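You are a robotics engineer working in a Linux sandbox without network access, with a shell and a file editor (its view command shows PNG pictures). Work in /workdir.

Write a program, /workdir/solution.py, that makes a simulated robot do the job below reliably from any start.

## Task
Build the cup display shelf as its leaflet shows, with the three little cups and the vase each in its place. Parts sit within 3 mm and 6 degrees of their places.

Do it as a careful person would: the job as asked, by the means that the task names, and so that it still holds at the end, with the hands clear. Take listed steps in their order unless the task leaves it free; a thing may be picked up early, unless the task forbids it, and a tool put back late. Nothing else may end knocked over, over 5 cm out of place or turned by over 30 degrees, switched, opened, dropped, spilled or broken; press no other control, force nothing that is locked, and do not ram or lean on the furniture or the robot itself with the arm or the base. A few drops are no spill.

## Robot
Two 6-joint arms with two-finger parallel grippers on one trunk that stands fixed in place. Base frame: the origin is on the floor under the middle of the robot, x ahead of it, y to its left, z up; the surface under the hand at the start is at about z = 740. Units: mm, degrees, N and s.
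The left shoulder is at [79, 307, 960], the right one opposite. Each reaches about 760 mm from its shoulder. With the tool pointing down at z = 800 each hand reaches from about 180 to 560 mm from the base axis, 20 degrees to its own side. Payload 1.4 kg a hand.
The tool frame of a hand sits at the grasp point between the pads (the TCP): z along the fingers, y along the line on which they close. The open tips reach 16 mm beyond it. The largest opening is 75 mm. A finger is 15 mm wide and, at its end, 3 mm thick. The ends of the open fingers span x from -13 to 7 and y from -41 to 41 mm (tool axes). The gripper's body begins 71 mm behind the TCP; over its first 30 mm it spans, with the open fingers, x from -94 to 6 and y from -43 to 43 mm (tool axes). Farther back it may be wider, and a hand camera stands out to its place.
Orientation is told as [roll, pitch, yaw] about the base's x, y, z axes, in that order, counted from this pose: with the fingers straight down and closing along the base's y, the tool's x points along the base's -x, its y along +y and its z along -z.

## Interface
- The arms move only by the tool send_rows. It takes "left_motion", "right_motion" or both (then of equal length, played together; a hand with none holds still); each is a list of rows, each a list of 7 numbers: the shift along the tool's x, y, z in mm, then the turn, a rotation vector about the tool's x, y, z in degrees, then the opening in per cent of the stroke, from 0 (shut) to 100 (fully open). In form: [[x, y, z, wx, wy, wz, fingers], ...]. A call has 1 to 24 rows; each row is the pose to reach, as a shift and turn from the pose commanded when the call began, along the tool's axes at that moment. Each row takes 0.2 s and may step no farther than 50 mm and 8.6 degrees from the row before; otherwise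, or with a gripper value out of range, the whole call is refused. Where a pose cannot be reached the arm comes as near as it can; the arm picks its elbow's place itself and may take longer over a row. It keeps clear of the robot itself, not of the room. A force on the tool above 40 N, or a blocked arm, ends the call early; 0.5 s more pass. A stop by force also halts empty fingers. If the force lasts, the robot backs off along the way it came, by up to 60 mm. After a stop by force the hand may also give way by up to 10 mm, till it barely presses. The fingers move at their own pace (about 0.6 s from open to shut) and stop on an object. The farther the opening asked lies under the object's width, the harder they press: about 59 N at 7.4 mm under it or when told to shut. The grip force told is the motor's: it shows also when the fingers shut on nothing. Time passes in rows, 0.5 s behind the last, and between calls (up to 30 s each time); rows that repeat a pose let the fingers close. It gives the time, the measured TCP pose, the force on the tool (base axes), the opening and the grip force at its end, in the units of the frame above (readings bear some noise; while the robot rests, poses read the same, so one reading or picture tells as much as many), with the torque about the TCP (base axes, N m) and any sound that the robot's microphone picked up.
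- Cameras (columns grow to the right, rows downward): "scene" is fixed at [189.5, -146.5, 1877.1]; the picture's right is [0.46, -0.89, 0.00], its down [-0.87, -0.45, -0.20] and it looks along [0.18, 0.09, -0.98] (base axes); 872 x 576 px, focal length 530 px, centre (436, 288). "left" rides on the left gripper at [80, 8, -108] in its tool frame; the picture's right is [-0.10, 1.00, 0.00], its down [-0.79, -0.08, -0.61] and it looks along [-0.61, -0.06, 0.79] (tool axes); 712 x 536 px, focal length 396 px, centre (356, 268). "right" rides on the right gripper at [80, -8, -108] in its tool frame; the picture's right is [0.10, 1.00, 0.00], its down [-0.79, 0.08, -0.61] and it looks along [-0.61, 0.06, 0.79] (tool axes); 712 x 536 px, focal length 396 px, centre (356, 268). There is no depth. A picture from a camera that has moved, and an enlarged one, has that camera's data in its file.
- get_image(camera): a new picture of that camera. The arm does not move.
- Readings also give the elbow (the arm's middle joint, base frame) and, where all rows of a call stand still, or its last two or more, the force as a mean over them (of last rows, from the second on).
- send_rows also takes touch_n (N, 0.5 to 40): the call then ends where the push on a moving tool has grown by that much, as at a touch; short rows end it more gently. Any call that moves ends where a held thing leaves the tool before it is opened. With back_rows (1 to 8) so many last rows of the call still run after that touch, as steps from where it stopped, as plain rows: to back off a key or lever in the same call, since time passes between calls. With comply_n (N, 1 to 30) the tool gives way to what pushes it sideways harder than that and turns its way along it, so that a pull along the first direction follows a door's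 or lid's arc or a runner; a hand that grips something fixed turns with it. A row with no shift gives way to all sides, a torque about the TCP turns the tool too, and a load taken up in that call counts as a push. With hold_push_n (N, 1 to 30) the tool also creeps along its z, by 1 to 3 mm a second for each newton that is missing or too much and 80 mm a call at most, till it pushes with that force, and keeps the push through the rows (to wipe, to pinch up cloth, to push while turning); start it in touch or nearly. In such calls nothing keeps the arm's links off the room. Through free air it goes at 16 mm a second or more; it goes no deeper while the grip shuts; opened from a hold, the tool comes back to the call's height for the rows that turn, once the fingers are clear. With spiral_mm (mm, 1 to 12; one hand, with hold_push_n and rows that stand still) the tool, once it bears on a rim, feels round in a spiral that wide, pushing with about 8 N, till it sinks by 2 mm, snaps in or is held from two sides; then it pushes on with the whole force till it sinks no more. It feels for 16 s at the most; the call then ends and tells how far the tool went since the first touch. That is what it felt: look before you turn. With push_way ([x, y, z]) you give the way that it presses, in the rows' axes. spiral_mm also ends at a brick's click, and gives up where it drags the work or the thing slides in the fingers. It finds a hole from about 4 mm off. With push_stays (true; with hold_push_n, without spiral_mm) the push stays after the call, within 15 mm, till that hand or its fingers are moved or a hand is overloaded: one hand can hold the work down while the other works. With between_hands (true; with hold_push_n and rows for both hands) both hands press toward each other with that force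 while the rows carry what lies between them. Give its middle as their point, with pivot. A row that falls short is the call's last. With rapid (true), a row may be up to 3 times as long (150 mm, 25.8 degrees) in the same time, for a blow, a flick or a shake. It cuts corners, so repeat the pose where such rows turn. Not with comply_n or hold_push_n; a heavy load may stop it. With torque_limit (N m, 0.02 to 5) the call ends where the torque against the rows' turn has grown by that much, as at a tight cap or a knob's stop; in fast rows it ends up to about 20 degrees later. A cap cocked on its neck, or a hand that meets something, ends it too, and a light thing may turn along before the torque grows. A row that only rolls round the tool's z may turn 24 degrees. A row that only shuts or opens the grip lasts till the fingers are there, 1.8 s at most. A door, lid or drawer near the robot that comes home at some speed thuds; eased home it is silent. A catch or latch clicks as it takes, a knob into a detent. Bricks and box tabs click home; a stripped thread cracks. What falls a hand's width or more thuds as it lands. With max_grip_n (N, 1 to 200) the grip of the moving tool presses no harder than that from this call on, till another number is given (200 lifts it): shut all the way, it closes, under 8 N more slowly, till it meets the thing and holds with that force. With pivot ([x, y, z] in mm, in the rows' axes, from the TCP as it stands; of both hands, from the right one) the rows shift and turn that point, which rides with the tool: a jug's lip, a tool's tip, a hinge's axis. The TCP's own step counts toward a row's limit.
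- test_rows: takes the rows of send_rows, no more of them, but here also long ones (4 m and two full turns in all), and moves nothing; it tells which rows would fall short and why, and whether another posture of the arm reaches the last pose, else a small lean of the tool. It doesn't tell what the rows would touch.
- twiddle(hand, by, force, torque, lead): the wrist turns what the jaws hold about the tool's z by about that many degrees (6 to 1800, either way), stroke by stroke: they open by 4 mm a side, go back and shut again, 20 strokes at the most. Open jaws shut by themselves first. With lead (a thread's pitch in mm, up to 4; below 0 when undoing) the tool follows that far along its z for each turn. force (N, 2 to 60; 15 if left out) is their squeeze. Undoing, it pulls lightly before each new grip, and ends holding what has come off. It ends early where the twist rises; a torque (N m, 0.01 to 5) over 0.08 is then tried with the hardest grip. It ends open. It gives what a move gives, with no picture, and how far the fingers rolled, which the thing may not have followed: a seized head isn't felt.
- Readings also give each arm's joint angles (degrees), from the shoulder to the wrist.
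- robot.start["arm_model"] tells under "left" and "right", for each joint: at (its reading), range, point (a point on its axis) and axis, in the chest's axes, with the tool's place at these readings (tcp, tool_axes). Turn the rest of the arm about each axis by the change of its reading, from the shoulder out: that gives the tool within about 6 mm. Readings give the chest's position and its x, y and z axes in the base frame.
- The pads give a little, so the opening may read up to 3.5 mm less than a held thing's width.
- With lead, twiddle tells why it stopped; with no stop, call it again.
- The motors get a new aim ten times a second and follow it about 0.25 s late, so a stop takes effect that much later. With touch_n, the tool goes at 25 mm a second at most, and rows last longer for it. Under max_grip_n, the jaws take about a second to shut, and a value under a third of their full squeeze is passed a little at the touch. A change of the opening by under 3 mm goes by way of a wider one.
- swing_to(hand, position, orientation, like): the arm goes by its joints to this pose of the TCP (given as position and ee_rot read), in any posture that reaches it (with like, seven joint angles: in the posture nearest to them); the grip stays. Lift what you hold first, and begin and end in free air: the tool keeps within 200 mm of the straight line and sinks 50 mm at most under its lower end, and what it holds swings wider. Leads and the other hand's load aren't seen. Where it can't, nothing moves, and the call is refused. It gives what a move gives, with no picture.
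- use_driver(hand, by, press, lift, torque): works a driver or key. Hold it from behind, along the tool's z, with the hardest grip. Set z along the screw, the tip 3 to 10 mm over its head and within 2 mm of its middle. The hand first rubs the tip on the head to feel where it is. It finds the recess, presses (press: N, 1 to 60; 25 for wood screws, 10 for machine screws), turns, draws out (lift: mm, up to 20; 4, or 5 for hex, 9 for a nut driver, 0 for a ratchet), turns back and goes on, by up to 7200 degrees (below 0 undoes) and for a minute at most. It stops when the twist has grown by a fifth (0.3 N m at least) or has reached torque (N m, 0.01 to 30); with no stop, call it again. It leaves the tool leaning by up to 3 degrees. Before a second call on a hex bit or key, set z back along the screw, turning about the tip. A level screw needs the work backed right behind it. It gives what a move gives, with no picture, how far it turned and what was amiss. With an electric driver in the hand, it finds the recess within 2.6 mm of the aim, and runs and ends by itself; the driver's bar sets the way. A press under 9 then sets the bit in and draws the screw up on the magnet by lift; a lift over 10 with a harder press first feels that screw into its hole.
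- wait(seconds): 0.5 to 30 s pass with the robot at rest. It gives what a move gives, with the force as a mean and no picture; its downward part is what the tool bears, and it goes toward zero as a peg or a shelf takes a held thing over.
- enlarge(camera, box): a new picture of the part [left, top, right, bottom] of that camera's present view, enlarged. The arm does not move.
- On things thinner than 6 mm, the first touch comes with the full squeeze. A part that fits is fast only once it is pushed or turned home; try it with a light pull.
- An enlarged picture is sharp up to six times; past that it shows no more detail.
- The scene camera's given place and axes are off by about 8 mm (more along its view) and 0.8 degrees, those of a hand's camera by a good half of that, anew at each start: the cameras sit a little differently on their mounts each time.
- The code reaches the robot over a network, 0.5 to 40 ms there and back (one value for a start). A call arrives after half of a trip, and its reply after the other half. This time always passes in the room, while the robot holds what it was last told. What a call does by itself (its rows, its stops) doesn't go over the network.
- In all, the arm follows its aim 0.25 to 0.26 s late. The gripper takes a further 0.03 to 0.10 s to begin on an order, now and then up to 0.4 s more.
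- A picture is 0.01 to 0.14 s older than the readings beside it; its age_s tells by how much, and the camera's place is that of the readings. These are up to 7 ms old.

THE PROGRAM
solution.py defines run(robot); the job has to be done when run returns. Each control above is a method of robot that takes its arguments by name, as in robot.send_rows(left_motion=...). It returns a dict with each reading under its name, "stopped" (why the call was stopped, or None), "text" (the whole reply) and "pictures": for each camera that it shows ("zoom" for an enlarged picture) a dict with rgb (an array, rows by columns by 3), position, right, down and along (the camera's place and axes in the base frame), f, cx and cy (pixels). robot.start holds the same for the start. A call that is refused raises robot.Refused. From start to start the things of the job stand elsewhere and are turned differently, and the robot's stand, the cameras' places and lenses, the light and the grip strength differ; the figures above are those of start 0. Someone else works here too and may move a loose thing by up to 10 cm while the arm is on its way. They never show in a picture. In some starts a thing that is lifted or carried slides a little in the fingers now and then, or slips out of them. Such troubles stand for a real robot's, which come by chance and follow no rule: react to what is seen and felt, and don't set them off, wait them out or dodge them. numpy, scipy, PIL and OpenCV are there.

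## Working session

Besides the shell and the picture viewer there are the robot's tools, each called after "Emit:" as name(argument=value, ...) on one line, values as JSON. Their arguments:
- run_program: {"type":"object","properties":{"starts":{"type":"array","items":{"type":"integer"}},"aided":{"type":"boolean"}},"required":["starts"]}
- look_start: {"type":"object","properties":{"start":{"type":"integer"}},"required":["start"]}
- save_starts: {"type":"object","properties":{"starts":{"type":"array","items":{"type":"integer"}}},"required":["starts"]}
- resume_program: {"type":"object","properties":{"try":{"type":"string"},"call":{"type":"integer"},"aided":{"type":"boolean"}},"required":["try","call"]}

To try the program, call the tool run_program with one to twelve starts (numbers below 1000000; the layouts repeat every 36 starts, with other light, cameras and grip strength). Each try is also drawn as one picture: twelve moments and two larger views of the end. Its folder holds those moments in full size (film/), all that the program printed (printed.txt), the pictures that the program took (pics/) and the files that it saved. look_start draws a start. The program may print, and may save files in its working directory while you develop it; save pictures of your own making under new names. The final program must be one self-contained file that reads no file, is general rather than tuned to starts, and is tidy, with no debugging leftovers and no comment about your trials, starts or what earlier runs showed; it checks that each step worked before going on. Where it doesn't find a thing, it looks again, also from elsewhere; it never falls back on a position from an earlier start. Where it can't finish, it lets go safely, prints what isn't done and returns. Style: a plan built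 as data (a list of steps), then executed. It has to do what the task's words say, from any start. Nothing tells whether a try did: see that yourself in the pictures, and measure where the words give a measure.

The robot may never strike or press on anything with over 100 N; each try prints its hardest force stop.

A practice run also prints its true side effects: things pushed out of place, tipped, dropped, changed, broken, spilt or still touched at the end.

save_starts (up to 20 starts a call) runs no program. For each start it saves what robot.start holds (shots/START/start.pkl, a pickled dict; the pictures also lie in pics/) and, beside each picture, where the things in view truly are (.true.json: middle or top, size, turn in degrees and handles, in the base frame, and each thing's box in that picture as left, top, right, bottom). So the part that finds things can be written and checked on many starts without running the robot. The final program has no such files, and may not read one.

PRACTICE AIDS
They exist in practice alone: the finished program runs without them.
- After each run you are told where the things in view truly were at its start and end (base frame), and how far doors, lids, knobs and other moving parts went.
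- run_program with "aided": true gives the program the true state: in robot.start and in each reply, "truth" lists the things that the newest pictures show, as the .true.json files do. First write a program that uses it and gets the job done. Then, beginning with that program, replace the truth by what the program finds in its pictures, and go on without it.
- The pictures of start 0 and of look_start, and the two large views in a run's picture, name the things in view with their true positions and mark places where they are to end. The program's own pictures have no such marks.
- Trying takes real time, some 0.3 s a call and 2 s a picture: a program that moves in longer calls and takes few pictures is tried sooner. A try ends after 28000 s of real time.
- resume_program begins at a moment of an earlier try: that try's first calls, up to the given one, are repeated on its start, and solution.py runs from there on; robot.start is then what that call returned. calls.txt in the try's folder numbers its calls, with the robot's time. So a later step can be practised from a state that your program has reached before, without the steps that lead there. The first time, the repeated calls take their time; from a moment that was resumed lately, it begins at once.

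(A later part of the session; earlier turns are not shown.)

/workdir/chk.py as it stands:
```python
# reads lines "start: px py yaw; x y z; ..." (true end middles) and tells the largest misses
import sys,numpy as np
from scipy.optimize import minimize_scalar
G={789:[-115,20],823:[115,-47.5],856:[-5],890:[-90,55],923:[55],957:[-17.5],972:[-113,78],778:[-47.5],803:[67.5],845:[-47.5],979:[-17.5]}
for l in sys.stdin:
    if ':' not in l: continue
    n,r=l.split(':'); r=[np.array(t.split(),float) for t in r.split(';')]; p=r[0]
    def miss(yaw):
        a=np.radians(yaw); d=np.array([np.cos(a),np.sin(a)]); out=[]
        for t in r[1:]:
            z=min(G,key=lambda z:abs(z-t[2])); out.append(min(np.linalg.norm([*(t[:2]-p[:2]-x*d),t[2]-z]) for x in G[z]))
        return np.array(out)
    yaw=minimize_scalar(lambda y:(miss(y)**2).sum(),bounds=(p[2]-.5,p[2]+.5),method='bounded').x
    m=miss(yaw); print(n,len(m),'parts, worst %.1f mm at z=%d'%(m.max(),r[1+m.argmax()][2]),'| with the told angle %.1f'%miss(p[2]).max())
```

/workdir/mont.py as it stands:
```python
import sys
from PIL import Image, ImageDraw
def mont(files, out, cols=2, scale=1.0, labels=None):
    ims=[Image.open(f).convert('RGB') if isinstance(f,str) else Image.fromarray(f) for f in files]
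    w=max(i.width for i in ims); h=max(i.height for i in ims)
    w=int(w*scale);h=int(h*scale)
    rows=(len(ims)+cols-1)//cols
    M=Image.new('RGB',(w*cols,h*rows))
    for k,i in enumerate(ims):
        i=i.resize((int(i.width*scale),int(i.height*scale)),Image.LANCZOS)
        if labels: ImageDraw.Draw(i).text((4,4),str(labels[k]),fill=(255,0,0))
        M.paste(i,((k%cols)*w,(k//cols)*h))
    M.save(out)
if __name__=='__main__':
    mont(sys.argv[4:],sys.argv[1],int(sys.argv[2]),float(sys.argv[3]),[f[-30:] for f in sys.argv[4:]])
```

Emit:
run_program(starts=[134,135,136,137,138,139,140,141,142,143,146,147])

```text
start 134: the program ran to its end; ended at 1628 s after 801 calls; force stops 0; side effects: none; picture: runs/032_start134/film.png
truly, at the start (base frame, mm): shelf plinth middle [567.0, 40.0, 751.0], turned 99.0 degrees; short upright middle [461.0, 392.0, 783.0], turned -89.0 degrees; short upright middle [462.0, 342.0, 783.0], turned -89.0 degrees; tall upright middle [541.0, 393.0, 817.0], turned -89.0 degrees; short upright middle [543.0, 293.0, 783.0], turned -89.0 degrees; tall upright middle [542.0, 343.0, 817.0], turned -89.0 degrees; short upright middle [543.0, 243.0, 783.0], turned -89.0 degrees; four-slot board middle [706.0, 166.0, 746.0], turned -90.0 degrees; three-slot board middle [691.0, -57.0, 746.0], turned -96.0 degrees; long top board middle [561.0, -212.0, 746.0], turned -5.0 degrees; end crest middle [679.0, 299.0, 760.0], turned -118.0 degrees; end crest middle [535.0, 472.0, 760.0], turned 46.0 degrees; thimble cup middle [452.0, 10.0, 756.0], turned -45.0 degrees; little vase middle [520.0, -321.0, 781.0], turned -40.0 degrees; thimble cup middle [443.0, 106.0, 756.0], turned 58.0 degrees; thimble cup middle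 [559.0, -401.0, 756.0], turned 108.0 degrees
truly, at the end (base frame, mm): shelf plinth middle [567.0, 40.0, 751.0], turned 99.0 degrees; short upright middle [557.0, 94.0, 923.0], turned 99.0 degrees; short upright middle [563.0, 60.0, 789.0], turned -80.0 degrees; tall upright middle [581.0, -49.0, 890.0], turned -81.0 degrees; short upright middle [567.0, 35.0, 856.0], turned -81.0 degrees; tall upright middle [548.0, 153.0, 823.0], turned -80.0 degrees; short upright middle [585.0, -74.0, 789.0], turned -81.0 degrees; four-slot board middle [574.0, -7.0, 823.0], turned -81.0 degrees; three-slot board middle [558.0, 94.0, 890.0], turned -81.0 degrees; long top board middle [569.0, 23.0, 957.0], turned 99.0 degrees; end crest middle [553.0, 117.0, 972.0], turned -81.0 degrees; end crest middle [584.0, -72.0, 972.0], turned -80.0 degrees; thimble cup middle [574.0, -7.0, 778.0], turned -42.0 degrees; little vase middle [556.0, 106.0, 803.0], turned 12.0 degrees; thimble cup middle [574.0, -7.0, 845.0], turned 87.0 degrees; thimble cup middle [569.0, 23.0, 979.0], turned 104.0 degrees
The shelf is built.

start 135: the program ran to its end; ended at 1631 s after 799 calls; force stops 0; side effects: none; picture: runs/032_start135/film.png
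truly, at the start (base frame, mm): shelf plinth middle [419.0, -87.0, 751.0], turned -108.0 degrees; short upright middle [323.0, 339.0, 783.0], turned -75.0 degrees; short upright middle [337.0, 291.0, 783.0], turned -75.0 degrees; tall upright middle [401.0, 360.0, 817.0], turned -75.0 degrees; short upright middle [427.0, 264.0, 783.0], turned -75.0 degrees; tall upright middle [414.0, 312.0, 817.0], turned -75.0 degrees; short upright middle [440.0, 215.0, 783.0], turned -75.0 degrees; four-slot board middle [574.0, 116.0, 746.0], turned -76.0 degrees; three-slot board middle [569.0, -153.0, 746.0], turned -74.0 degrees; long top board middle [318.0, -384.0, 746.0], turned -95.0 degrees; end crest middle [638.0, 240.0, 760.0], turned 116.0 degrees; end crest middle [291.0, 41.0, 760.0], turned 115.0 degrees; thimble cup middle [585.0, -453.0, 756.0], turned 110.0 degrees; little vase middle [507.0, -459.0, 781.0], turned 39.0 degrees; thimble cup middle [526.0, -335.0, 756.0], turned 124.0 degrees; thimble cup middle [398.0, -345.0, 756.0], turned 12.0 degrees
truly, at the end (base frame, mm): shelf plinth middle [419.0, -87.0, 751.0], turned -108.0 degrees; short upright middle [420.0, -82.0, 856.0], turned 72.0 degrees; short upright middle [402.0, -138.0, 923.0], turned -108.0 degrees; tall upright middle [385.0, -196.0, 823.0], turned -108.0 degrees; short upright middle [413.0, -106.0, 789.0], turned 72.0 degrees; tall upright middle [447.0, -1.0, 890.0], turned -108.0 degrees; short upright middle [455.0, 23.0, 789.0], turned 72.0 degrees; four-slot board middle [434.0, -41.0, 823.0], turned -108.0 degrees; three-slot board middle [402.0, -138.0, 890.0], turned -107.0 degrees; long top board middle [424.0, -69.0, 957.0], turned 72.0 degrees; end crest middle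 [454.0, 22.0, 972.0], turned 73.0 degrees; end crest middle [395.0, -160.0, 972.0], turned 74.0 degrees; thimble cup middle [434.0, -41.0, 778.0], turned 117.0 degrees; little vase middle [399.0, -150.0, 803.0], turned 66.0 degrees; thimble cup middle [434.0, -41.0, 845.0], turned 160.0 degrees; thimble cup middle [424.0, -69.0, 979.0], turned 22.0 degrees
The shelf is built.

start 136: the program ran to its end; ended at 1621 s after 752 calls; force stops 0; side effects: none; picture: runs/032_start136/film.png
truly, at the start (base frame, mm): shelf plinth middle [338.0, -26.0, 751.0], turned -90.0 degrees; short upright middle [251.0, 387.0, 783.0], turned -98.0 degrees; short upright middle [244.0, 337.0, 783.0], turned -98.0 degrees; tall upright middle [330.0, 375.0, 817.0], turned -98.0 degrees; short upright middle [316.0, 276.0, 783.0], turned -98.0 degrees; tall upright middle [323.0, 326.0, 817.0], turned -98.0 degrees; short upright middle [309.0, 227.0, 783.0], turned -98.0 degrees; four-slot board middle [485.0, 119.0, 746.0], turned -124.0 degrees; three-slot board middle [425.0, -314.0, 746.0], turned 1.0 degrees; long top board middle [231.0, -314.0, 746.0], turned -98.0 degrees; end crest middle [446.0, 510.0, 760.0], turned 61.0 degrees; end crest middle [440.0, 297.0, 760.0], turned -121.0 degrees; thimble cup middle [230.0, -90.0, 756.0], turned -5.0 degrees; little vase middle [440.0, -448.0, 781.0], turned 51.0 degrees; thimble cup middle [481.0, -118.0, 756.0], turned 146.0 degrees; thimble cup middle [369.0, -443.0, 756.0], turned -169.0 degrees
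truly, at the end (base frame, mm): shelf plinth middle [338.0, -26.0, 751.0], turned -90.0 degrees; short upright middle [338.0, -22.0, 856.0], turned 90.0 degrees; short upright middle [339.0, -82.0, 923.0], turned 91.0 degrees; tall upright middle [337.0, 63.0, 890.0], turned -89.0 degrees; short upright middle [338.0, -46.0, 789.0], turned 91.0 degrees; tall upright middle [339.0, -142.0, 823.0], turned 90.0 degrees; short upright middle [337.0, 88.0, 789.0], turned -90.0 degrees; four-slot board middle [338.0, 21.0, 823.0], turned -89.0 degrees; three-slot board middle [339.0, -82.0, 890.0], turned 90.0 degrees; long top board middle [338.0, -10.0, 957.0], turned -89.0 degrees; end crest middle [339.0, -105.0, 972.0], turned 91.0 degrees; end crest middle [336.0, 85.0, 972.0], turned -89.0 degrees; thimble cup middle [337.0, 21.0, 778.0], turned -74.0 degrees; little vase middle [338.0, -93.0, 803.0], turned -83.0 degrees; thimble cup middle [338.0, 21.0, 845.0], turned -24.0 degrees; thimble cup middle [338.0, -11.0, 979.0], turned -40.0 degrees
The shelf is built.

start 137: the program ran to its end; ended at 1434 s after 670 calls; force stops 0; side effects: none; picture: runs/032_start137/film.png
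truly, at the start (base frame, mm): shelf plinth middle [420.0, 124.0, 751.0], turned -100.0 degrees; short upright middle [377.0, 470.0, 783.0], turned -88.0 degrees; short upright middle [379.0, 420.0, 783.0], turned -88.0 degrees; tall upright middle [457.0, 472.0, 817.0], turned -88.0 degrees; short upright middle [461.0, 372.0, 783.0], turned -88.0 degrees; tall upright middle [459.0, 422.0, 817.0], turned -88.0 degrees; short upright middle [462.0, 322.0, 783.0], turned -88.0 degrees; four-slot board middle [536.0, 130.0, 746.0], turned -92.0 degrees; three-slot board middle [378.0, -168.0, 746.0], turned 108.0 degrees; long top board middle [274.0, 106.0, 746.0], turned -109.0 degrees; end crest middle [279.0, 327.0, 760.0], turned -110.0 degrees; end crest middle [543.0, 372.0, 760.0], turned 52.0 degrees; thimble cup middle [278.0, -83.0, 756.0], turned 91.0 degrees; little vase middle [282.0, -287.0, 781.0], turned -96.0 degrees; thimble cup middle [553.0, -104.0, 756.0], turned 102.0 degrees; slotted parts holder middle [420.0, 396.0, 748.0], turned -88.0 degrees
truly, at the end (base frame, mm): shelf plinth middle [420.0, 124.0, 751.0], turned -100.0 degrees; short upright middle [411.0, 70.0, 923.0], turned -99.0 degrees; short upright middle [421.0, 129.0, 856.0], turned -100.0 degrees; tall upright middle [400.0, 11.0, 823.0], turned -100.0 degrees; short upright middle [417.0, 104.0, 789.0], turned 80.0 degrees; tall upright middle [435.0, 213.0, 890.0], turned -100.0 degrees; short upright middle [439.0, 237.0, 789.0], turned -100.0 degrees; four-slot board middle [428.0, 171.0, 823.0], turned -100.0 degrees; three-slot board middle [411.0, 70.0, 890.0], turned 80.0 degrees; long top board middle [423.0, 141.0, 957.0], turned 80.0 degrees; end crest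 middle [439.0, 235.0, 972.0], turned -100.0 degrees; end crest middle [407.0, 47.0, 972.0], turned 82.0 degrees; thimble cup middle [428.0, 170.0, 778.0], turned 87.0 degrees; little vase middle [408.0, 56.0, 803.0], turned 150.0 degrees; thimble cup middle [428.0, 171.0, 845.0], turned 108.0 degrees; thimble cup middle [422.0, 141.0, 979.0], turned -63.0 degrees
white cup: out of reach
left crest: it is hard to get at from this side
right crest: it is hard to get at from this side
The shelf is built.

start 138: the program ran to its end; ended at 1697 s after 824 calls; force stops 0; side effects: none; picture: runs/032_start138/film.png
truly, at the start (base frame, mm): shelf plinth middle [464.0, 75.0, 751.0], turned -85.0 degrees; short upright middle [394.0, 514.0, 783.0], turned -98.0 degrees; short upright middle [387.0, 464.0, 783.0], turned -98.0 degrees; tall upright middle [473.0, 503.0, 817.0], turned -98.0 degrees; short upright middle [460.0, 404.0, 783.0], turned -98.0 degrees; tall upright middle [467.0, 453.0, 817.0], turned -98.0 degrees; short upright middle [453.0, 354.0, 783.0], turned -98.0 degrees; four-slot board middle [595.0, 224.0, 746.0], turned -82.0 degrees; three-slot board middle [583.0, -87.0, 746.0], turned -105.0 degrees; long top board middle [431.0, -306.0, 746.0], turned 172.0 degrees; end crest middle [631.0, 373.0, 760.0], turned 19.0 degrees; end crest middle [309.0, 149.0, 760.0], turned 108.0 degrees; thimble cup middle [436.0, -167.0, 756.0], turned 34.0 degrees; little vase middle [578.0, -209.0, 781.0], turned -171.0 degrees; thimble cup middle [340.0, 45.0, 756.0], turned 97.0 degrees; thimble cup middle [591.0, -338.0, 756.0], turned 149.0 degrees
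truly, at the end (base frame, mm): shelf plinth middle [464.0, 75.0, 751.0], turned -85.0 degrees; short upright middle [468.0, 20.0, 923.0], turned -86.0 degrees; short upright middle [464.0, 79.0, 856.0], turned -86.0 degrees; tall upright middle [457.0, 164.0, 890.0], turned 94.0 degrees; short upright middle [466.0, 55.0, 789.0], turned 94.0 degrees; tall upright middle [473.0, -40.0, 823.0], turned 94.0 degrees; short upright middle [455.0, 189.0, 789.0], turned -86.0 degrees; four-slot board middle [461.0, 122.0, 823.0], turned -86.0 degrees; three-slot board middle [468.0, 20.0, 890.0], turned -86.0 degrees; long top board middle [462.0, 92.0, 957.0], turned 94.0 degrees; end crest middle [470.0, -3.0, 972.0], turned -86.0 degrees; end crest middle [455.0, 188.0, 972.0], turned -86.0 degrees; thimble cup middle [460.0, 121.0, 778.0], turned 135.0 degrees; little vase middle [468.0, 8.0, 803.0], turned 88.0 degrees; thimble cup middle [460.0, 122.0, 845.0], turned 147.0 degrees; thimble cup middle [462.0, 93.0, 979.0], turned -166.0 degrees
four-slot board: it has slipped out
tall left upright: it does not go home
top board: stopped in row 11 (right hand): the held thing left the tool; the commanded pose is now the measured one
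The shelf is built.

start 139: the program ran to its end; ended at 1427 s after 656 calls; force stops 0; side effects: none; picture: runs/032_start139/film.png
truly, at the start (base frame, mm): shelf plinth middle [310.0, 21.0, 751.0], turned -93.0 degrees; short upright middle [305.0, 423.0, 783.0], turned -99.0 degrees; short upright middle [297.0, 374.0, 783.0], turned -99.0 degrees; tall upright middle [384.0, 411.0, 817.0], turned -99.0 degrees; short upright middle [368.0, 312.0, 783.0], turned -99.0 degrees; tall upright middle [376.0, 361.0, 817.0], turned -99.0 degrees; short upright middle [361.0, 262.0, 783.0], turned -99.0 degrees; four-slot board middle [432.0, 109.0, 746.0], turned -92.0 degrees; three-slot board middle [430.0, -71.0, 746.0], turned -92.0 degrees; long top board middle [326.0, -284.0, 746.0], turned -72.0 degrees; end crest middle [497.0, 434.0, 760.0], turned 117.0 degrees; end crest middle [472.0, 327.0, 760.0], turned -138.0 degrees; little vase middle [495.0, -402.0, 781.0], turned -83.0 degrees; thimble cup middle [503.0, -471.0, 756.0], turned 149.0 degrees; thimble cup middle [469.0, -232.0, 756.0], turned 156.0 degrees; slotted parts holder middle [333.0, 343.0, 748.0], turned -99.0 degrees
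truly, at the end (base frame, mm): shelf plinth middle [310.0, 21.0, 751.0], turned -93.0 degrees; short upright middle [310.0, 27.0, 856.0], turned -92.0 degrees; short upright middle [307.0, -33.0, 923.0], turned 88.0 degrees; tall upright middle [313.0, 112.0, 890.0], turned 88.0 degrees; short upright middle [309.0, 2.0, 789.0], turned -93.0 degrees; tall upright middle [305.0, -93.0, 823.0], turned 87.0 degrees; short upright middle [315.0, 136.0, 789.0], turned -92.0 degrees; four-slot board middle [312.0, 69.0, 823.0], turned -92.0 degrees; three-slot board middle [307.0, -33.0, 890.0], turned -92.0 degrees; long top board middle [310.0, 40.0, 957.0], turned 88.0 degrees; end crest middle [306.0, -55.0, 972.0], turned 88.0 degrees; end crest middle [314.0, 135.0, 972.0], turned -93.0 degrees; thimble cup middle [313.0, 68.0, 778.0], turned 110.0 degrees; little vase middle [306.0, -47.0, 803.0], turned -179.0 degrees; thimble cup middle [311.0, 70.0, 845.0], turned -128.0 degrees; thimble cup middle [311.0, 41.0, 979.0], turned -156.0 degrees
The shelf is built.

start 140: the program ran to its end; ended at 1289 s after 575 calls; force stops 0; side effects: none; picture: runs/032_start140/film.png
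truly, at the start (base frame, mm): shelf plinth middle [416.0, -7.0, 751.0], turned -91.0 degrees; short upright middle [435.0, 375.0, 783.0], turned -90.0 degrees; short upright middle [435.0, 325.0, 783.0], turned -90.0 degrees; tall upright middle [515.0, 375.0, 817.0], turned -90.0 degrees; short upright middle [515.0, 275.0, 783.0], turned -90.0 degrees; tall upright middle [515.0, 325.0, 817.0], turned -90.0 degrees; short upright middle [515.0, 225.0, 783.0], turned -90.0 degrees; four-slot board middle [588.0, 87.0, 746.0], turned 84.0 degrees; three-slot board middle [596.0, -117.0, 746.0], turned -83.0 degrees; long top board middle [436.0, -351.0, 746.0], turned 107.0 degrees; end crest middle [321.0, -41.0, 760.0], turned 28.0 degrees; end crest middle [428.0, 462.0, 760.0], turned 51.0 degrees; thimble cup middle [504.0, -182.0, 756.0], turned -101.0 degrees; little vase middle [600.0, -338.0, 781.0], turned -41.0 degrees; thimble cup middle [293.0, -114.0, 756.0], turned 74.0 degrees; thimble cup middle [565.0, -249.0, 756.0], turned 95.0 degrees
truly, at the end (base frame, mm): shelf plinth middle [416.0, -7.0, 751.0], turned -91.0 degrees; short upright middle [415.0, -27.0, 789.0], turned -91.0 degrees; short upright middle [416.0, -3.0, 856.0], turned -91.0 degrees; tall upright middle [418.0, 83.0, 890.0], turned -90.0 degrees; short upright middle [415.0, -63.0, 923.0], turned -91.0 degrees; tall upright middle [414.0, -122.0, 823.0], turned 89.0 degrees; short upright middle [417.0, 108.0, 789.0], turned -91.0 degrees; four-slot board middle [417.0, 40.0, 823.0], turned 89.0 degrees; three-slot board middle [415.0, -63.0, 890.0], turned -91.0 degrees; long top board middle [416.0, 10.0, 957.0], turned -91.0 degrees; end crest middle [415.0, -86.0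, 972.0], turned 88.0 degrees; end crest middle [418.0, 105.0, 972.0], turned 89.0 degrees; thimble cup middle [416.0, 40.0, 778.0], turned -119.0 degrees; little vase middle [415.0, -75.0, 803.0], turned -144.0 degrees; thimble cup middle [417.0, 40.0, 845.0], turned 119.0 degrees; thimble cup middle [416.0, 10.0, 979.0], turned 150.0 degrees
The shelf is built.

start 141: the program ran to its end; ended at 1440 s after 664 calls; force stops 0; side effects: none; picture: runs/032_start141/film.png
truly, at the start (base frame, mm): shelf plinth middle [357.0, -4.0, 751.0], turned 105.0 degrees; short upright middle [456.0, 422.0, 783.0], turned -102.0 degrees; short upright middle [445.0, 373.0, 783.0], turned -102.0 degrees; tall upright middle [534.0, 405.0, 817.0], turned -102.0 degrees; short upright middle [513.0, 307.0, 783.0], turned -102.0 degrees; tall upright middle [523.0, 356.0, 817.0], turned -102.0 degrees; short upright middle [502.0, 258.0, 783.0], turned -102.0 degrees; four-slot board middle [491.0, 117.0, 746.0], turned -90.0 degrees; three-slot board middle [521.0, -118.0, 746.0], turned -74.0 degrees; long top board middle [272.0, -305.0, 746.0], turned -89.0 degrees; end crest middle [255.0, 260.0, 760.0], turned -1.0 degrees; end crest middle [362.0, 180.0, 760.0], turned -125.0 degrees; thimble cup middle [354.0, -200.0, 756.0], turned -104.0 degrees; little vase middle [546.0, -271.0, 781.0], turned -38.0 degrees; thimble cup middle [367.0, -379.0, 756.0], turned 161.0 degrees; thimble cup middle [438.0, -482.0, 756.0], turned 115.0 degrees
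truly, at the end (base frame, mm): shelf plinth middle [357.0, -4.0, 751.0], turned 105.0 degrees; short upright middle [343.0, 50.0, 923.0], turned 105.0 degrees; short upright middle [358.0, -9.0, 856.0], turned 104.0 degrees; tall upright middle [379.0, -91.0, 890.0], turned 104.0 degrees; short upright middle [352.0, 16.0, 789.0], turned 104.0 degrees; tall upright middle [328.0, 108.0, 823.0], turned -75.0 degrees; short upright middle [386.0, -115.0, 789.0], turned 104.0 degrees; four-slot board middle [369.0, -50.0, 823.0], turned -76.0 degrees; three-slot board middle [343.0, 50.0, 890.0], turned -76.0 degrees; long top board middle [361.0, -21.0, 957.0], turned -76.0 degrees; end crest middle [337.0, 72.0, 972.0], turned -75.0 degrees; thimble cup middle [368.0, -50.0, 778.0], turned -36.0 degrees; little vase middle [339.0, 61.0, 803.0], turned 141.0 degrees; thimble cup middle [370.0, -50.0, 845.0], turned -168.0 degrees; thimble cup middle [362.0, -21.0, 979.0], turned -110.0 degrees; little tea tin middle [300.0, -755.0, 753.0], turned -120.0 degrees
The shelf is built.

start 142: the program ran to its end; ended at 1503 s after 666 calls; force stops 0; side effects: none; picture: runs/032_start142/film.png
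truly, at the start (base frame, mm): shelf plinth middle [370.0, -60.0, 751.0], turned -84.0 degrees; short upright middle [282.0, 306.0, 783.0], turned -90.0 degrees; short upright middle [282.0, 256.0, 783.0], turned -90.0 degrees; tall upright middle [362.0, 306.0, 817.0], turned -90.0 degrees; short upright middle [362.0, 206.0, 783.0], turned -90.0 degrees; tall upright middle [362.0, 256.0, 817.0], turned -90.0 degrees; short upright middle [361.0, 156.0, 783.0], turned -90.0 degrees; four-slot board middle [225.0, -45.0, 746.0], turned -81.0 degrees; three-slot board middle [482.0, -209.0, 746.0], turned -87.0 degrees; long top board middle [236.0, -273.0, 746.0], turned 89.0 degrees; end crest middle [530.0, 163.0, 760.0], turned 133.0 degrees; end crest middle [477.0, -13.0, 760.0], turned 35.0 degrees; thimble cup middle [329.0, -254.0, 756.0], turned 152.0 degrees; little vase middle [385.0, -523.0, 781.0], turned 5.0 degrees; thimble cup middle [323.0, -351.0, 756.0], turned -101.0 degrees; thimble cup middle [491.0, -374.0, 756.0], turned 168.0 degrees
truly, at the end (base frame, mm): shelf plinth middle [370.0, -60.0, 751.0], turned -84.0 degrees; short upright middle [377.0, -115.0, 923.0], turned 96.0 degrees; short upright middle [370.0, -55.0, 856.0], turned 97.0 degrees; tall upright middle [383.0, -174.0, 823.0], turned -84.0 degrees; short upright middle [372.0, -80.0, 789.0], turned -83.0 degrees; tall upright middle [360.0, 29.0, 890.0], turned -84.0 degrees; short upright middle [357.0, 54.0, 789.0], turned -84.0 degrees; four-slot board middle [365.0, -13.0, 823.0], turned -84.0 degrees; three-slot board middle [377.0, -115.0, 890.0], turned -84.0 degrees; long top board middle [368.0, -43.0, 957.0], turned 96.0 degrees; end crest middle [358.0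, 52.0, 972.0], turned 97.0 degrees; end crest middle [379.0, -138.0, 972.0], turned 96.0 degrees; thimble cup middle [364.0, -13.0, 778.0], turned -156.0 degrees; little vase middle [377.0, -126.0, 803.0], turned 73.0 degrees; thimble cup middle [366.0, -12.0, 845.0], turned -131.0 degrees; thimble cup middle [369.0, -42.0, 979.0], turned -163.0 degrees
right crest: it does not lie as it did
The shelf is built.

start 143: the program ran to its end; ended at 1433 s after 691 calls; force stops 0; side effects: none; picture: runs/032_start143/film.png
truly, at the start (base frame, mm): shelf plinth middle [414.0, -34.0, 751.0], turned -99.0 degrees; short upright middle [436.0, 337.0, 783.0], turned -75.0 degrees; short upright middle [449.0, 289.0, 783.0], turned -75.0 degrees; tall upright middle [514.0, 358.0, 817.0], turned -75.0 degrees; short upright middle [539.0, 261.0, 783.0], turned -75.0 degrees; tall upright middle [527.0, 310.0, 817.0], turned -75.0 degrees; short upright middle [552.0, 213.0, 783.0], turned -75.0 degrees; four-slot board middle [291.0, 134.0, 746.0], turned 90.0 degrees; three-slot board middle [549.0, -213.0, 746.0], turned -98.0 degrees; long top board middle [496.0, -541.0, 746.0], turned -74.0 degrees; end crest middle [559.0, 180.0, 760.0], turned -71.0 degrees; end crest middle [274.0, -133.0, 760.0], turned -55.0 degrees; thimble cup middle [424.0, -265.0, 756.0], turned -7.0 degrees; little vase middle [553.0, -359.0, 781.0], turned -113.0 degrees; thimble cup middle [298.0, -360.0, 756.0], turned 29.0 degrees; thimble cup middle [420.0, -361.0, 756.0], turned -73.0 degrees
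truly, at the end (base frame, mm): shelf plinth middle [414.0, -34.0, 751.0], turned -99.0 degrees; short upright middle [432.0, 79.0, 789.0], turned -99.0 degrees; short upright middle [414.0, -29.0, 856.0], turned -99.0 degrees; tall upright middle [396.0, -148.0, 823.0], turned -99.0 degrees; short upright middle [405.0, -88.0, 923.0], turned -99.0 degrees; tall upright middle [428.0, 55.0, 890.0], turned -99.0 degrees; short upright middle [411.0, -54.0, 789.0], turned -99.0 degrees; four-slot board middle [421.0, 13.0, 823.0], turned 81.0 degrees; three-slot board middle [405.0, -88.0, 890.0], turned -99.0 degrees; long top board middle [416.0, -17.0, 957.0], turned 81.0 degrees; end crest middle [432.0, 78.0, 972.0], turned -99.0 degrees; end crest middle [401.0, -111.0, 972.0], turned 81.0 degrees; thimble cup middle [422.0, 13.0, 778.0], turned 165.0 degrees; little vase middle [404.0, -100.0, 803.0], turned 137.0 degrees; thimble cup middle [422.0, 13.0, 845.0], turned 37.0 degrees; thimble cup middle [416.0, -16.0, 979.0], turned 121.0 degrees
The shelf is built.

start 146: the program ran to its end; ended at 1839 s after 856 calls; force stops 0; side effects: none; picture: runs/032_start146/film.png
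truly, at the start (base frame, mm): shelf plinth middle [486.0, -129.0, 751.0], turned -103.0 degrees; short upright middle [465.0, 247.0, 783.0], turned -95.0 degrees; short upright middle [461.0, 198.0, 783.0], turned -95.0 degrees; tall upright middle [545.0, 240.0, 817.0], turned -95.0 degrees; short upright middle [536.0, 141.0, 783.0], turned -95.0 degrees; tall upright middle [540.0, 191.0, 817.0], turned -95.0 degrees; short upright middle [532.0, 91.0, 783.0], turned -95.0 degrees; four-slot board middle [636.0, 2.0, 746.0], turned -97.0 degrees; three-slot board middle [640.0, -205.0, 746.0], turned -102.0 degrees; long top board middle [400.0, -543.0, 746.0], turned 101.0 degrees; end crest middle [368.0, 150.0, 760.0], turned -160.0 degrees; end crest middle [531.0, 284.0, 762.0], turned 46.0 degrees; thimble cup middle [358.0, -253.0, 756.0], turned 144.0 degrees; little vase middle [502.0, -415.0, 781.0], turned 34.0 degrees; thimble cup middle [540.0, -495.0, 756.0], turned -105.0 degrees; thimble cup middle [591.0, -347.0, 756.0], turned 37.0 degrees
truly, at the end (base frame, mm): shelf plinth middle [486.0, -129.0, 751.0], turned -103.0 degrees; short upright middle [487.0, -124.0, 856.0], turned -103.0 degrees; short upright middle [511.0, -17.0, 789.0], turned -103.0 degrees; tall upright middle [460.0, -241.0, 823.0], turned -103.0 degrees; short upright middle [473.0, -183.0, 923.0], turned -102.0 degrees; tall upright middle [505.0, -41.0, 890.0], turned -102.0 degrees; short upright middle [481.0, -149.0, 789.0], turned -103.0 degrees; four-slot board middle [496.0, -83.0, 823.0], turned -103.0 degrees; three-slot board middle [474.0, -183.0, 890.0], turned -103.0 degrees; long top board middle [489.0, -112.0, 957.0], turned -102.0 degrees;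 end crest middle [510.0, -19.0, 972.0], turned 78.0 degrees; end crest middle [468.0, -205.0, 972.0], turned 78.0 degrees; thimble cup middle [495.0, -83.0, 778.0], turned 30.0 degrees; little vase middle [471.0, -197.0, 803.0], turned 62.0 degrees; thimble cup middle [495.0, -83.0, 845.0], turned -65.0 degrees; thimble cup middle [490.0, -112.0, 979.0], turned 50.0 degrees
three-slot board: it does not lie as it did
three-slot board: it does not lie as it did
three-slot board: there is no way to grip it as it lies
right crest: there is no way to grip it as it lies
right crest: there is no way to grip it as it lies
right crest: it does not lie as it did
The shelf is built.

start 147: the program ran to its end; ended at 1583 s after 708 calls; force stops 0; side effects: none; picture: runs/032_start147/film.png
truly, at the start (base frame, mm): shelf plinth middle [381.0, 5.0, 751.0], turned -86.0 degrees; short upright middle [374.0, 362.0, 783.0], turned -87.0 degrees; short upright middle [377.0, 312.0, 783.0], turned -87.0 degrees; tall upright middle [454.0, 367.0, 817.0], turned -87.0 degrees; short upright middle [459.0, 267.0, 783.0], turned -87.0 degrees; tall upright middle [457.0, 317.0, 817.0], turned -87.0 degrees; short upright middle [462.0, 217.0, 783.0], turned -87.0 degrees; four-slot board middle [567.0, 155.0, 746.0], turned -84.0 degrees; three-slot board middle [530.0, -53.0, 746.0], turned -71.0 degrees; long top board middle [327.0, -277.0, 746.0], turned 113.0 degrees; end crest middle [507.0, 431.0, 760.0], turned 78.0 degrees; end crest middle [282.0, 316.0, 760.0], turned 179.0 degrees; thimble cup middle [543.0, -373.0, 756.0], turned 46.0 degrees; little vase middle [448.0, -403.0, 781.0], turned -37.0 degrees; thimble cup middle [271.0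, -109.0, 756.0], turned 163.0 degrees; thimble cup middle [434.0, -226.0, 756.0], turned 91.0 degrees
truly, at the end (base frame, mm): shelf plinth middle [381.0, 5.0, 751.0], turned -86.0 degrees; short upright middle [382.0, -15.0, 789.0], turned -86.0 degrees; short upright middle [384.0, -49.0, 923.0], turned -86.0 degrees; tall upright middle [374.0, 95.0, 890.0], turned -86.0 degrees; short upright middle [380.0, 11.0, 856.0], turned -86.0 degrees; tall upright middle [389.0, -109.0, 823.0], turned 93.0 degrees; short upright middle [373.0, 120.0, 789.0], turned -86.0 degrees; four-slot board middle [377.0, 53.0, 823.0], turned -86.0 degrees; three-slot board middle [384.0, -50.0, 890.0], turned -86.0 degrees; long top board middle [379.0, 23.0, 957.0], turned -86.0 degrees; end crest middle [373.0, 119.0, 972.0], turned 93.0 degrees; end crest middle [385.0, -72.0, 972.0], turned 94.0 degrees; thimble cup middle [377.0, 53.0, 778.0], turned 49.0 degrees; little vase middle [386.0, -62.0, 803.0], turned -180.0 degrees; thimble cup middle [377.0, 53.0, 845.0], turned 156.0 degrees; thimble cup middle [379.0, 22.0, 979.0], turned 150.0 degrees
four-slot board: it does not lie as it did
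The shelf is built.
```

```bash
cd /workdir && cat > ends3.txt <<'E'
134: 567 40 99; 557 94 923; 563 60 789; 581 -49 890; 567 35 856; 548 153 823; 585 -74 789; 574 -7 823; 558 94 890; 569 23 957; 553 117 972; 584 -72 972; 574 -7 778; 556 106 803; 574 -7 845; 569 23 979
135: 419 -87 -108; 420 -82 856; 402 -138 923; 385 -196 823; 413 -106 789; 447 -1 890; 455 23 789; 434 -41 823; 402 -138 890; 424 -69 957; 454 22 972; 395 -160 972; 434 -41 778; 399 -150 803; 434 -41 845; 424 -69 979
136: 338 -26 -90; 338 -22 856; 339 -82 923; 337 63 890; 338 -46 789; 339 -142 823; 337 88 789; 338 21 823; 339 -82 890; 338 -10 957; 339 -105 972; 336 85 972; 337 21 778; 338 -93 803; 338 21 845; 338 -11 979
137: 420 124 -100; 411 70 923; 421 129 856; 400 11 823; 417 104 789; 435 213 890; 439 237 789; 428 171 823; 411 70 890; 423 141 957; 439 235 972; 407 47 972; 428 170 778; 408 56 803; 428 171 845; 422 141 979
138: 464 75 -85; 468 20 923; 464 79 856; 457 164 890; 466 55 789; 473 -40 823; 455 189 789; 461 122 823; 468 20 890; 462 92 957; 470 -3 972; 455 188 972; 460 121 778; 468 8 803; 460 122 845; 462 93 979
139: 310 21 -93; 310 27 856; 307 -33 923; 313 112 890; 309 2 789; 305 -93 823; 315 136 789; 312 69 823; 307 -33 890; 310 40 957; 306 -55 972; 314 135 972; 313 68 778; 306 -47 803; 311 70 845; 311 41 979
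140: 416 -7 -91; 415 -27 789; 416 -3 856; 418 83 890; 415 -63 923; 414 -122 823; 417 108 789; 417 40 823; 415 -63 890; 416 10 957; 415 -86 972; 418 105 972; 416 40 778; 415 -75 803; 417 40 845; 416 10 979
141: 357 -4 105; 343 50 923; 358 -9 856; 379 -91 890; 352 16 789; 328 108 823; 386 -115 789; 369 -50 823; 343 50 890; 361 -21 957; 337 72 972; 368 -50 778; 339 61 803; 370 -50 845; 362 -21 979
142: 370 -60 -84; 377 -115 923; 370 -55 856; 383 -174 823; 372 -80 789; 360 29 890; 357 54 789; 365 -13 823; 377 -115 890; 368 -43 957; 358 52 972; 379 -138 972; 364 -13 778; 377 -126 803; 366 -12 845; 369 -42 979
143: 414 -34 -99; 432 79 789; 414 -29 856; 396 -148 823; 405 -88 923; 428 55 890; 411 -54 789; 421 13 823; 405 -88 890; 416 -17 957; 432 78 972; 401 -111 972; 422 13 778; 404 -100 803; 422 13 845; 416 -16 979
146: 486 -129 -103; 487 -124 856; 511 -17 789; 460 -241 823; 473 -183 923; 505 -41 890; 481 -149 789; 496 -83 823; 474 -183 890; 489 -112 957; 510 -19 972; 468 -205 972; 495 -83 778; 471 -197 803; 495 -83 845; 490 -112 979
147: 381 5 -86; 382 -15 789; 384 -49 923; 374 95 890; 380 11 856; 389 -109 823; 373 120 789; 377 53 823; 384 -50 890; 379 23 957; 373 119 972; 385 -72 972; 377 53 778; 386 -62 803; 377 53 845; 379 22 979
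E
python chk.py < ends3.txt; a=$(ls runs/032_start141/pics/*.png | sort -V | tail -6); python mont.py /tmp/m3.png 3 0.8 $a; cmp solution.py solution_run030.py && echo same; cmp solution.py runs/032_start147/solution.py && echo same2; grep -h -E "slipped|left the tool" runs/03[012]_start*/printed.txt | cut -c1-60; grep -l -E "slipped|left the tool" runs/03[012]_start*/printed.txt
```

```text
134 15 parts, worst 1.5 mm at z=972 | with the told angle 1.8
135 15 parts, worst 1.5 mm at z=972 | with the told angle 1.6
136 15 parts, worst 2.5 mm at z=979 | with the told angle 2.8
137 15 parts, worst 1.6 mm at z=803 | with the told angle 1.6
138 15 parts, worst 1.4 mm at z=778 | with the told angle 1.9
139 15 parts, worst 2.5 mm at z=979 | with the told angle 2.5
140 15 parts, worst 1.0 mm at z=972 | with the told angle 1.1
141 14 parts, worst 1.0 mm at z=803 | with the told angle 1.3
142 15 parts, worst 1.5 mm at z=845 | with the told angle 1.3
143 15 parts, worst 1.0 mm at z=979 | with the told angle 1.0
146 15 parts, worst 2.1 mm at z=803 | with the told angle 2.2
147 15 parts, worst 1.7 mm at z=972 | with the told angle 1.7
same
same2
tall right upright: stopped in row 13 (left hand): the held 
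white cup: stopped in row 10 (right hand): the held thing le
three-slot board: stopped in row 9 (right hand): the held th
three-slot board: stopped in row 11 (left hand): the held th
four-slot board: it has slipped out
top board: stopped in row 11 (right hand): the held thing le
runs/030_start119/printed.txt
runs/031_start125/printed.txt
runs/031_start127/printed.txt
runs/031_start130/printed.txt
runs/032_start138/printed.txt
```

View /tmp/m3.png

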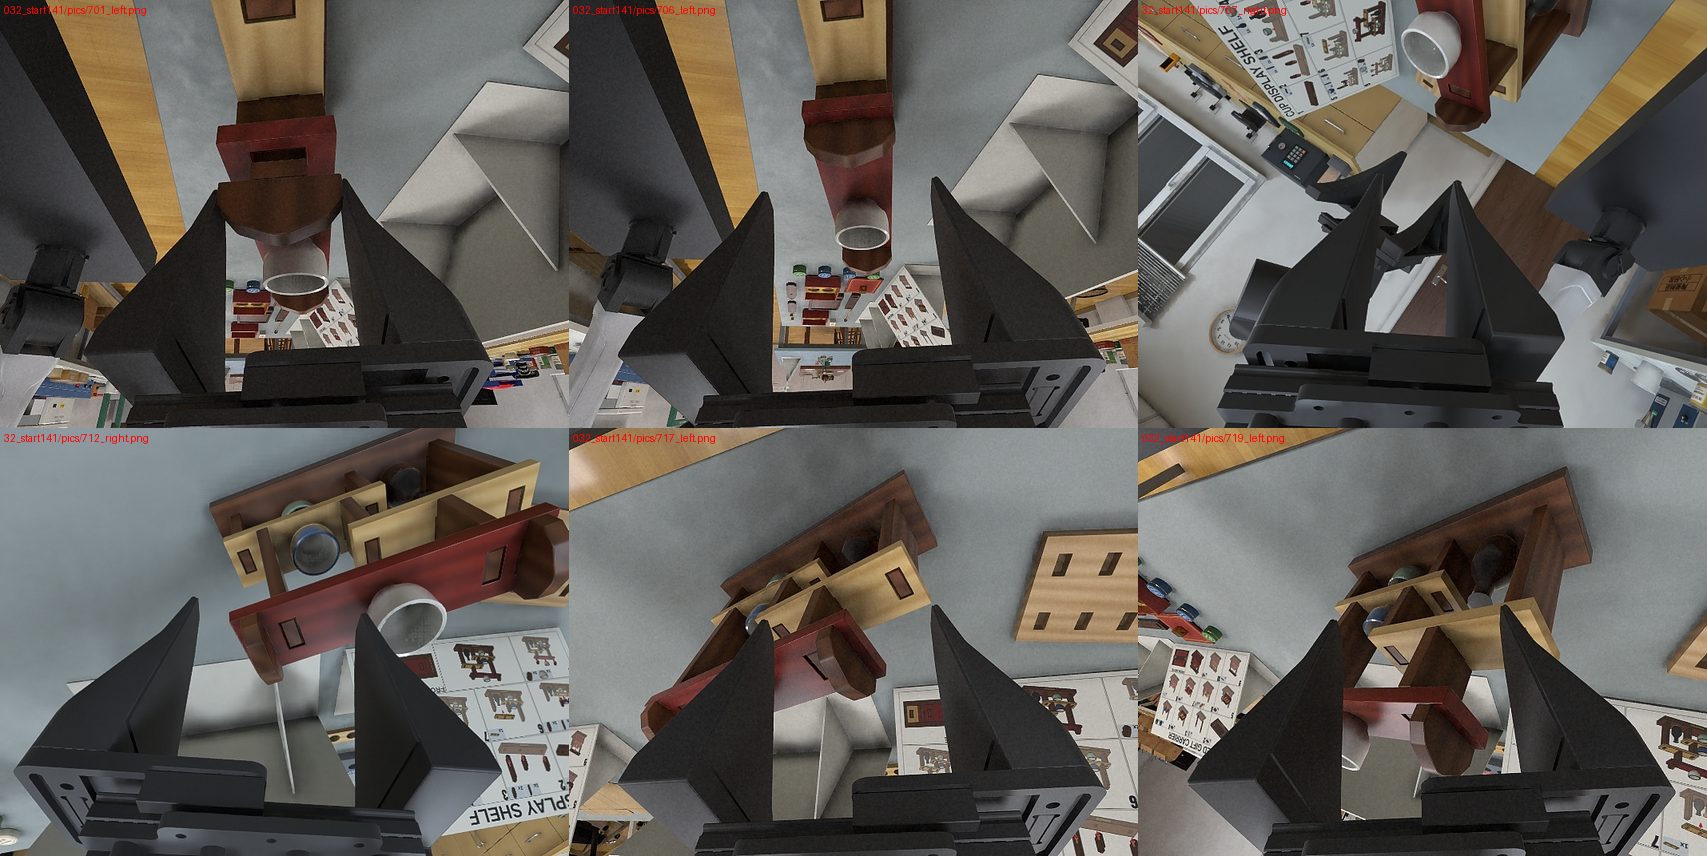

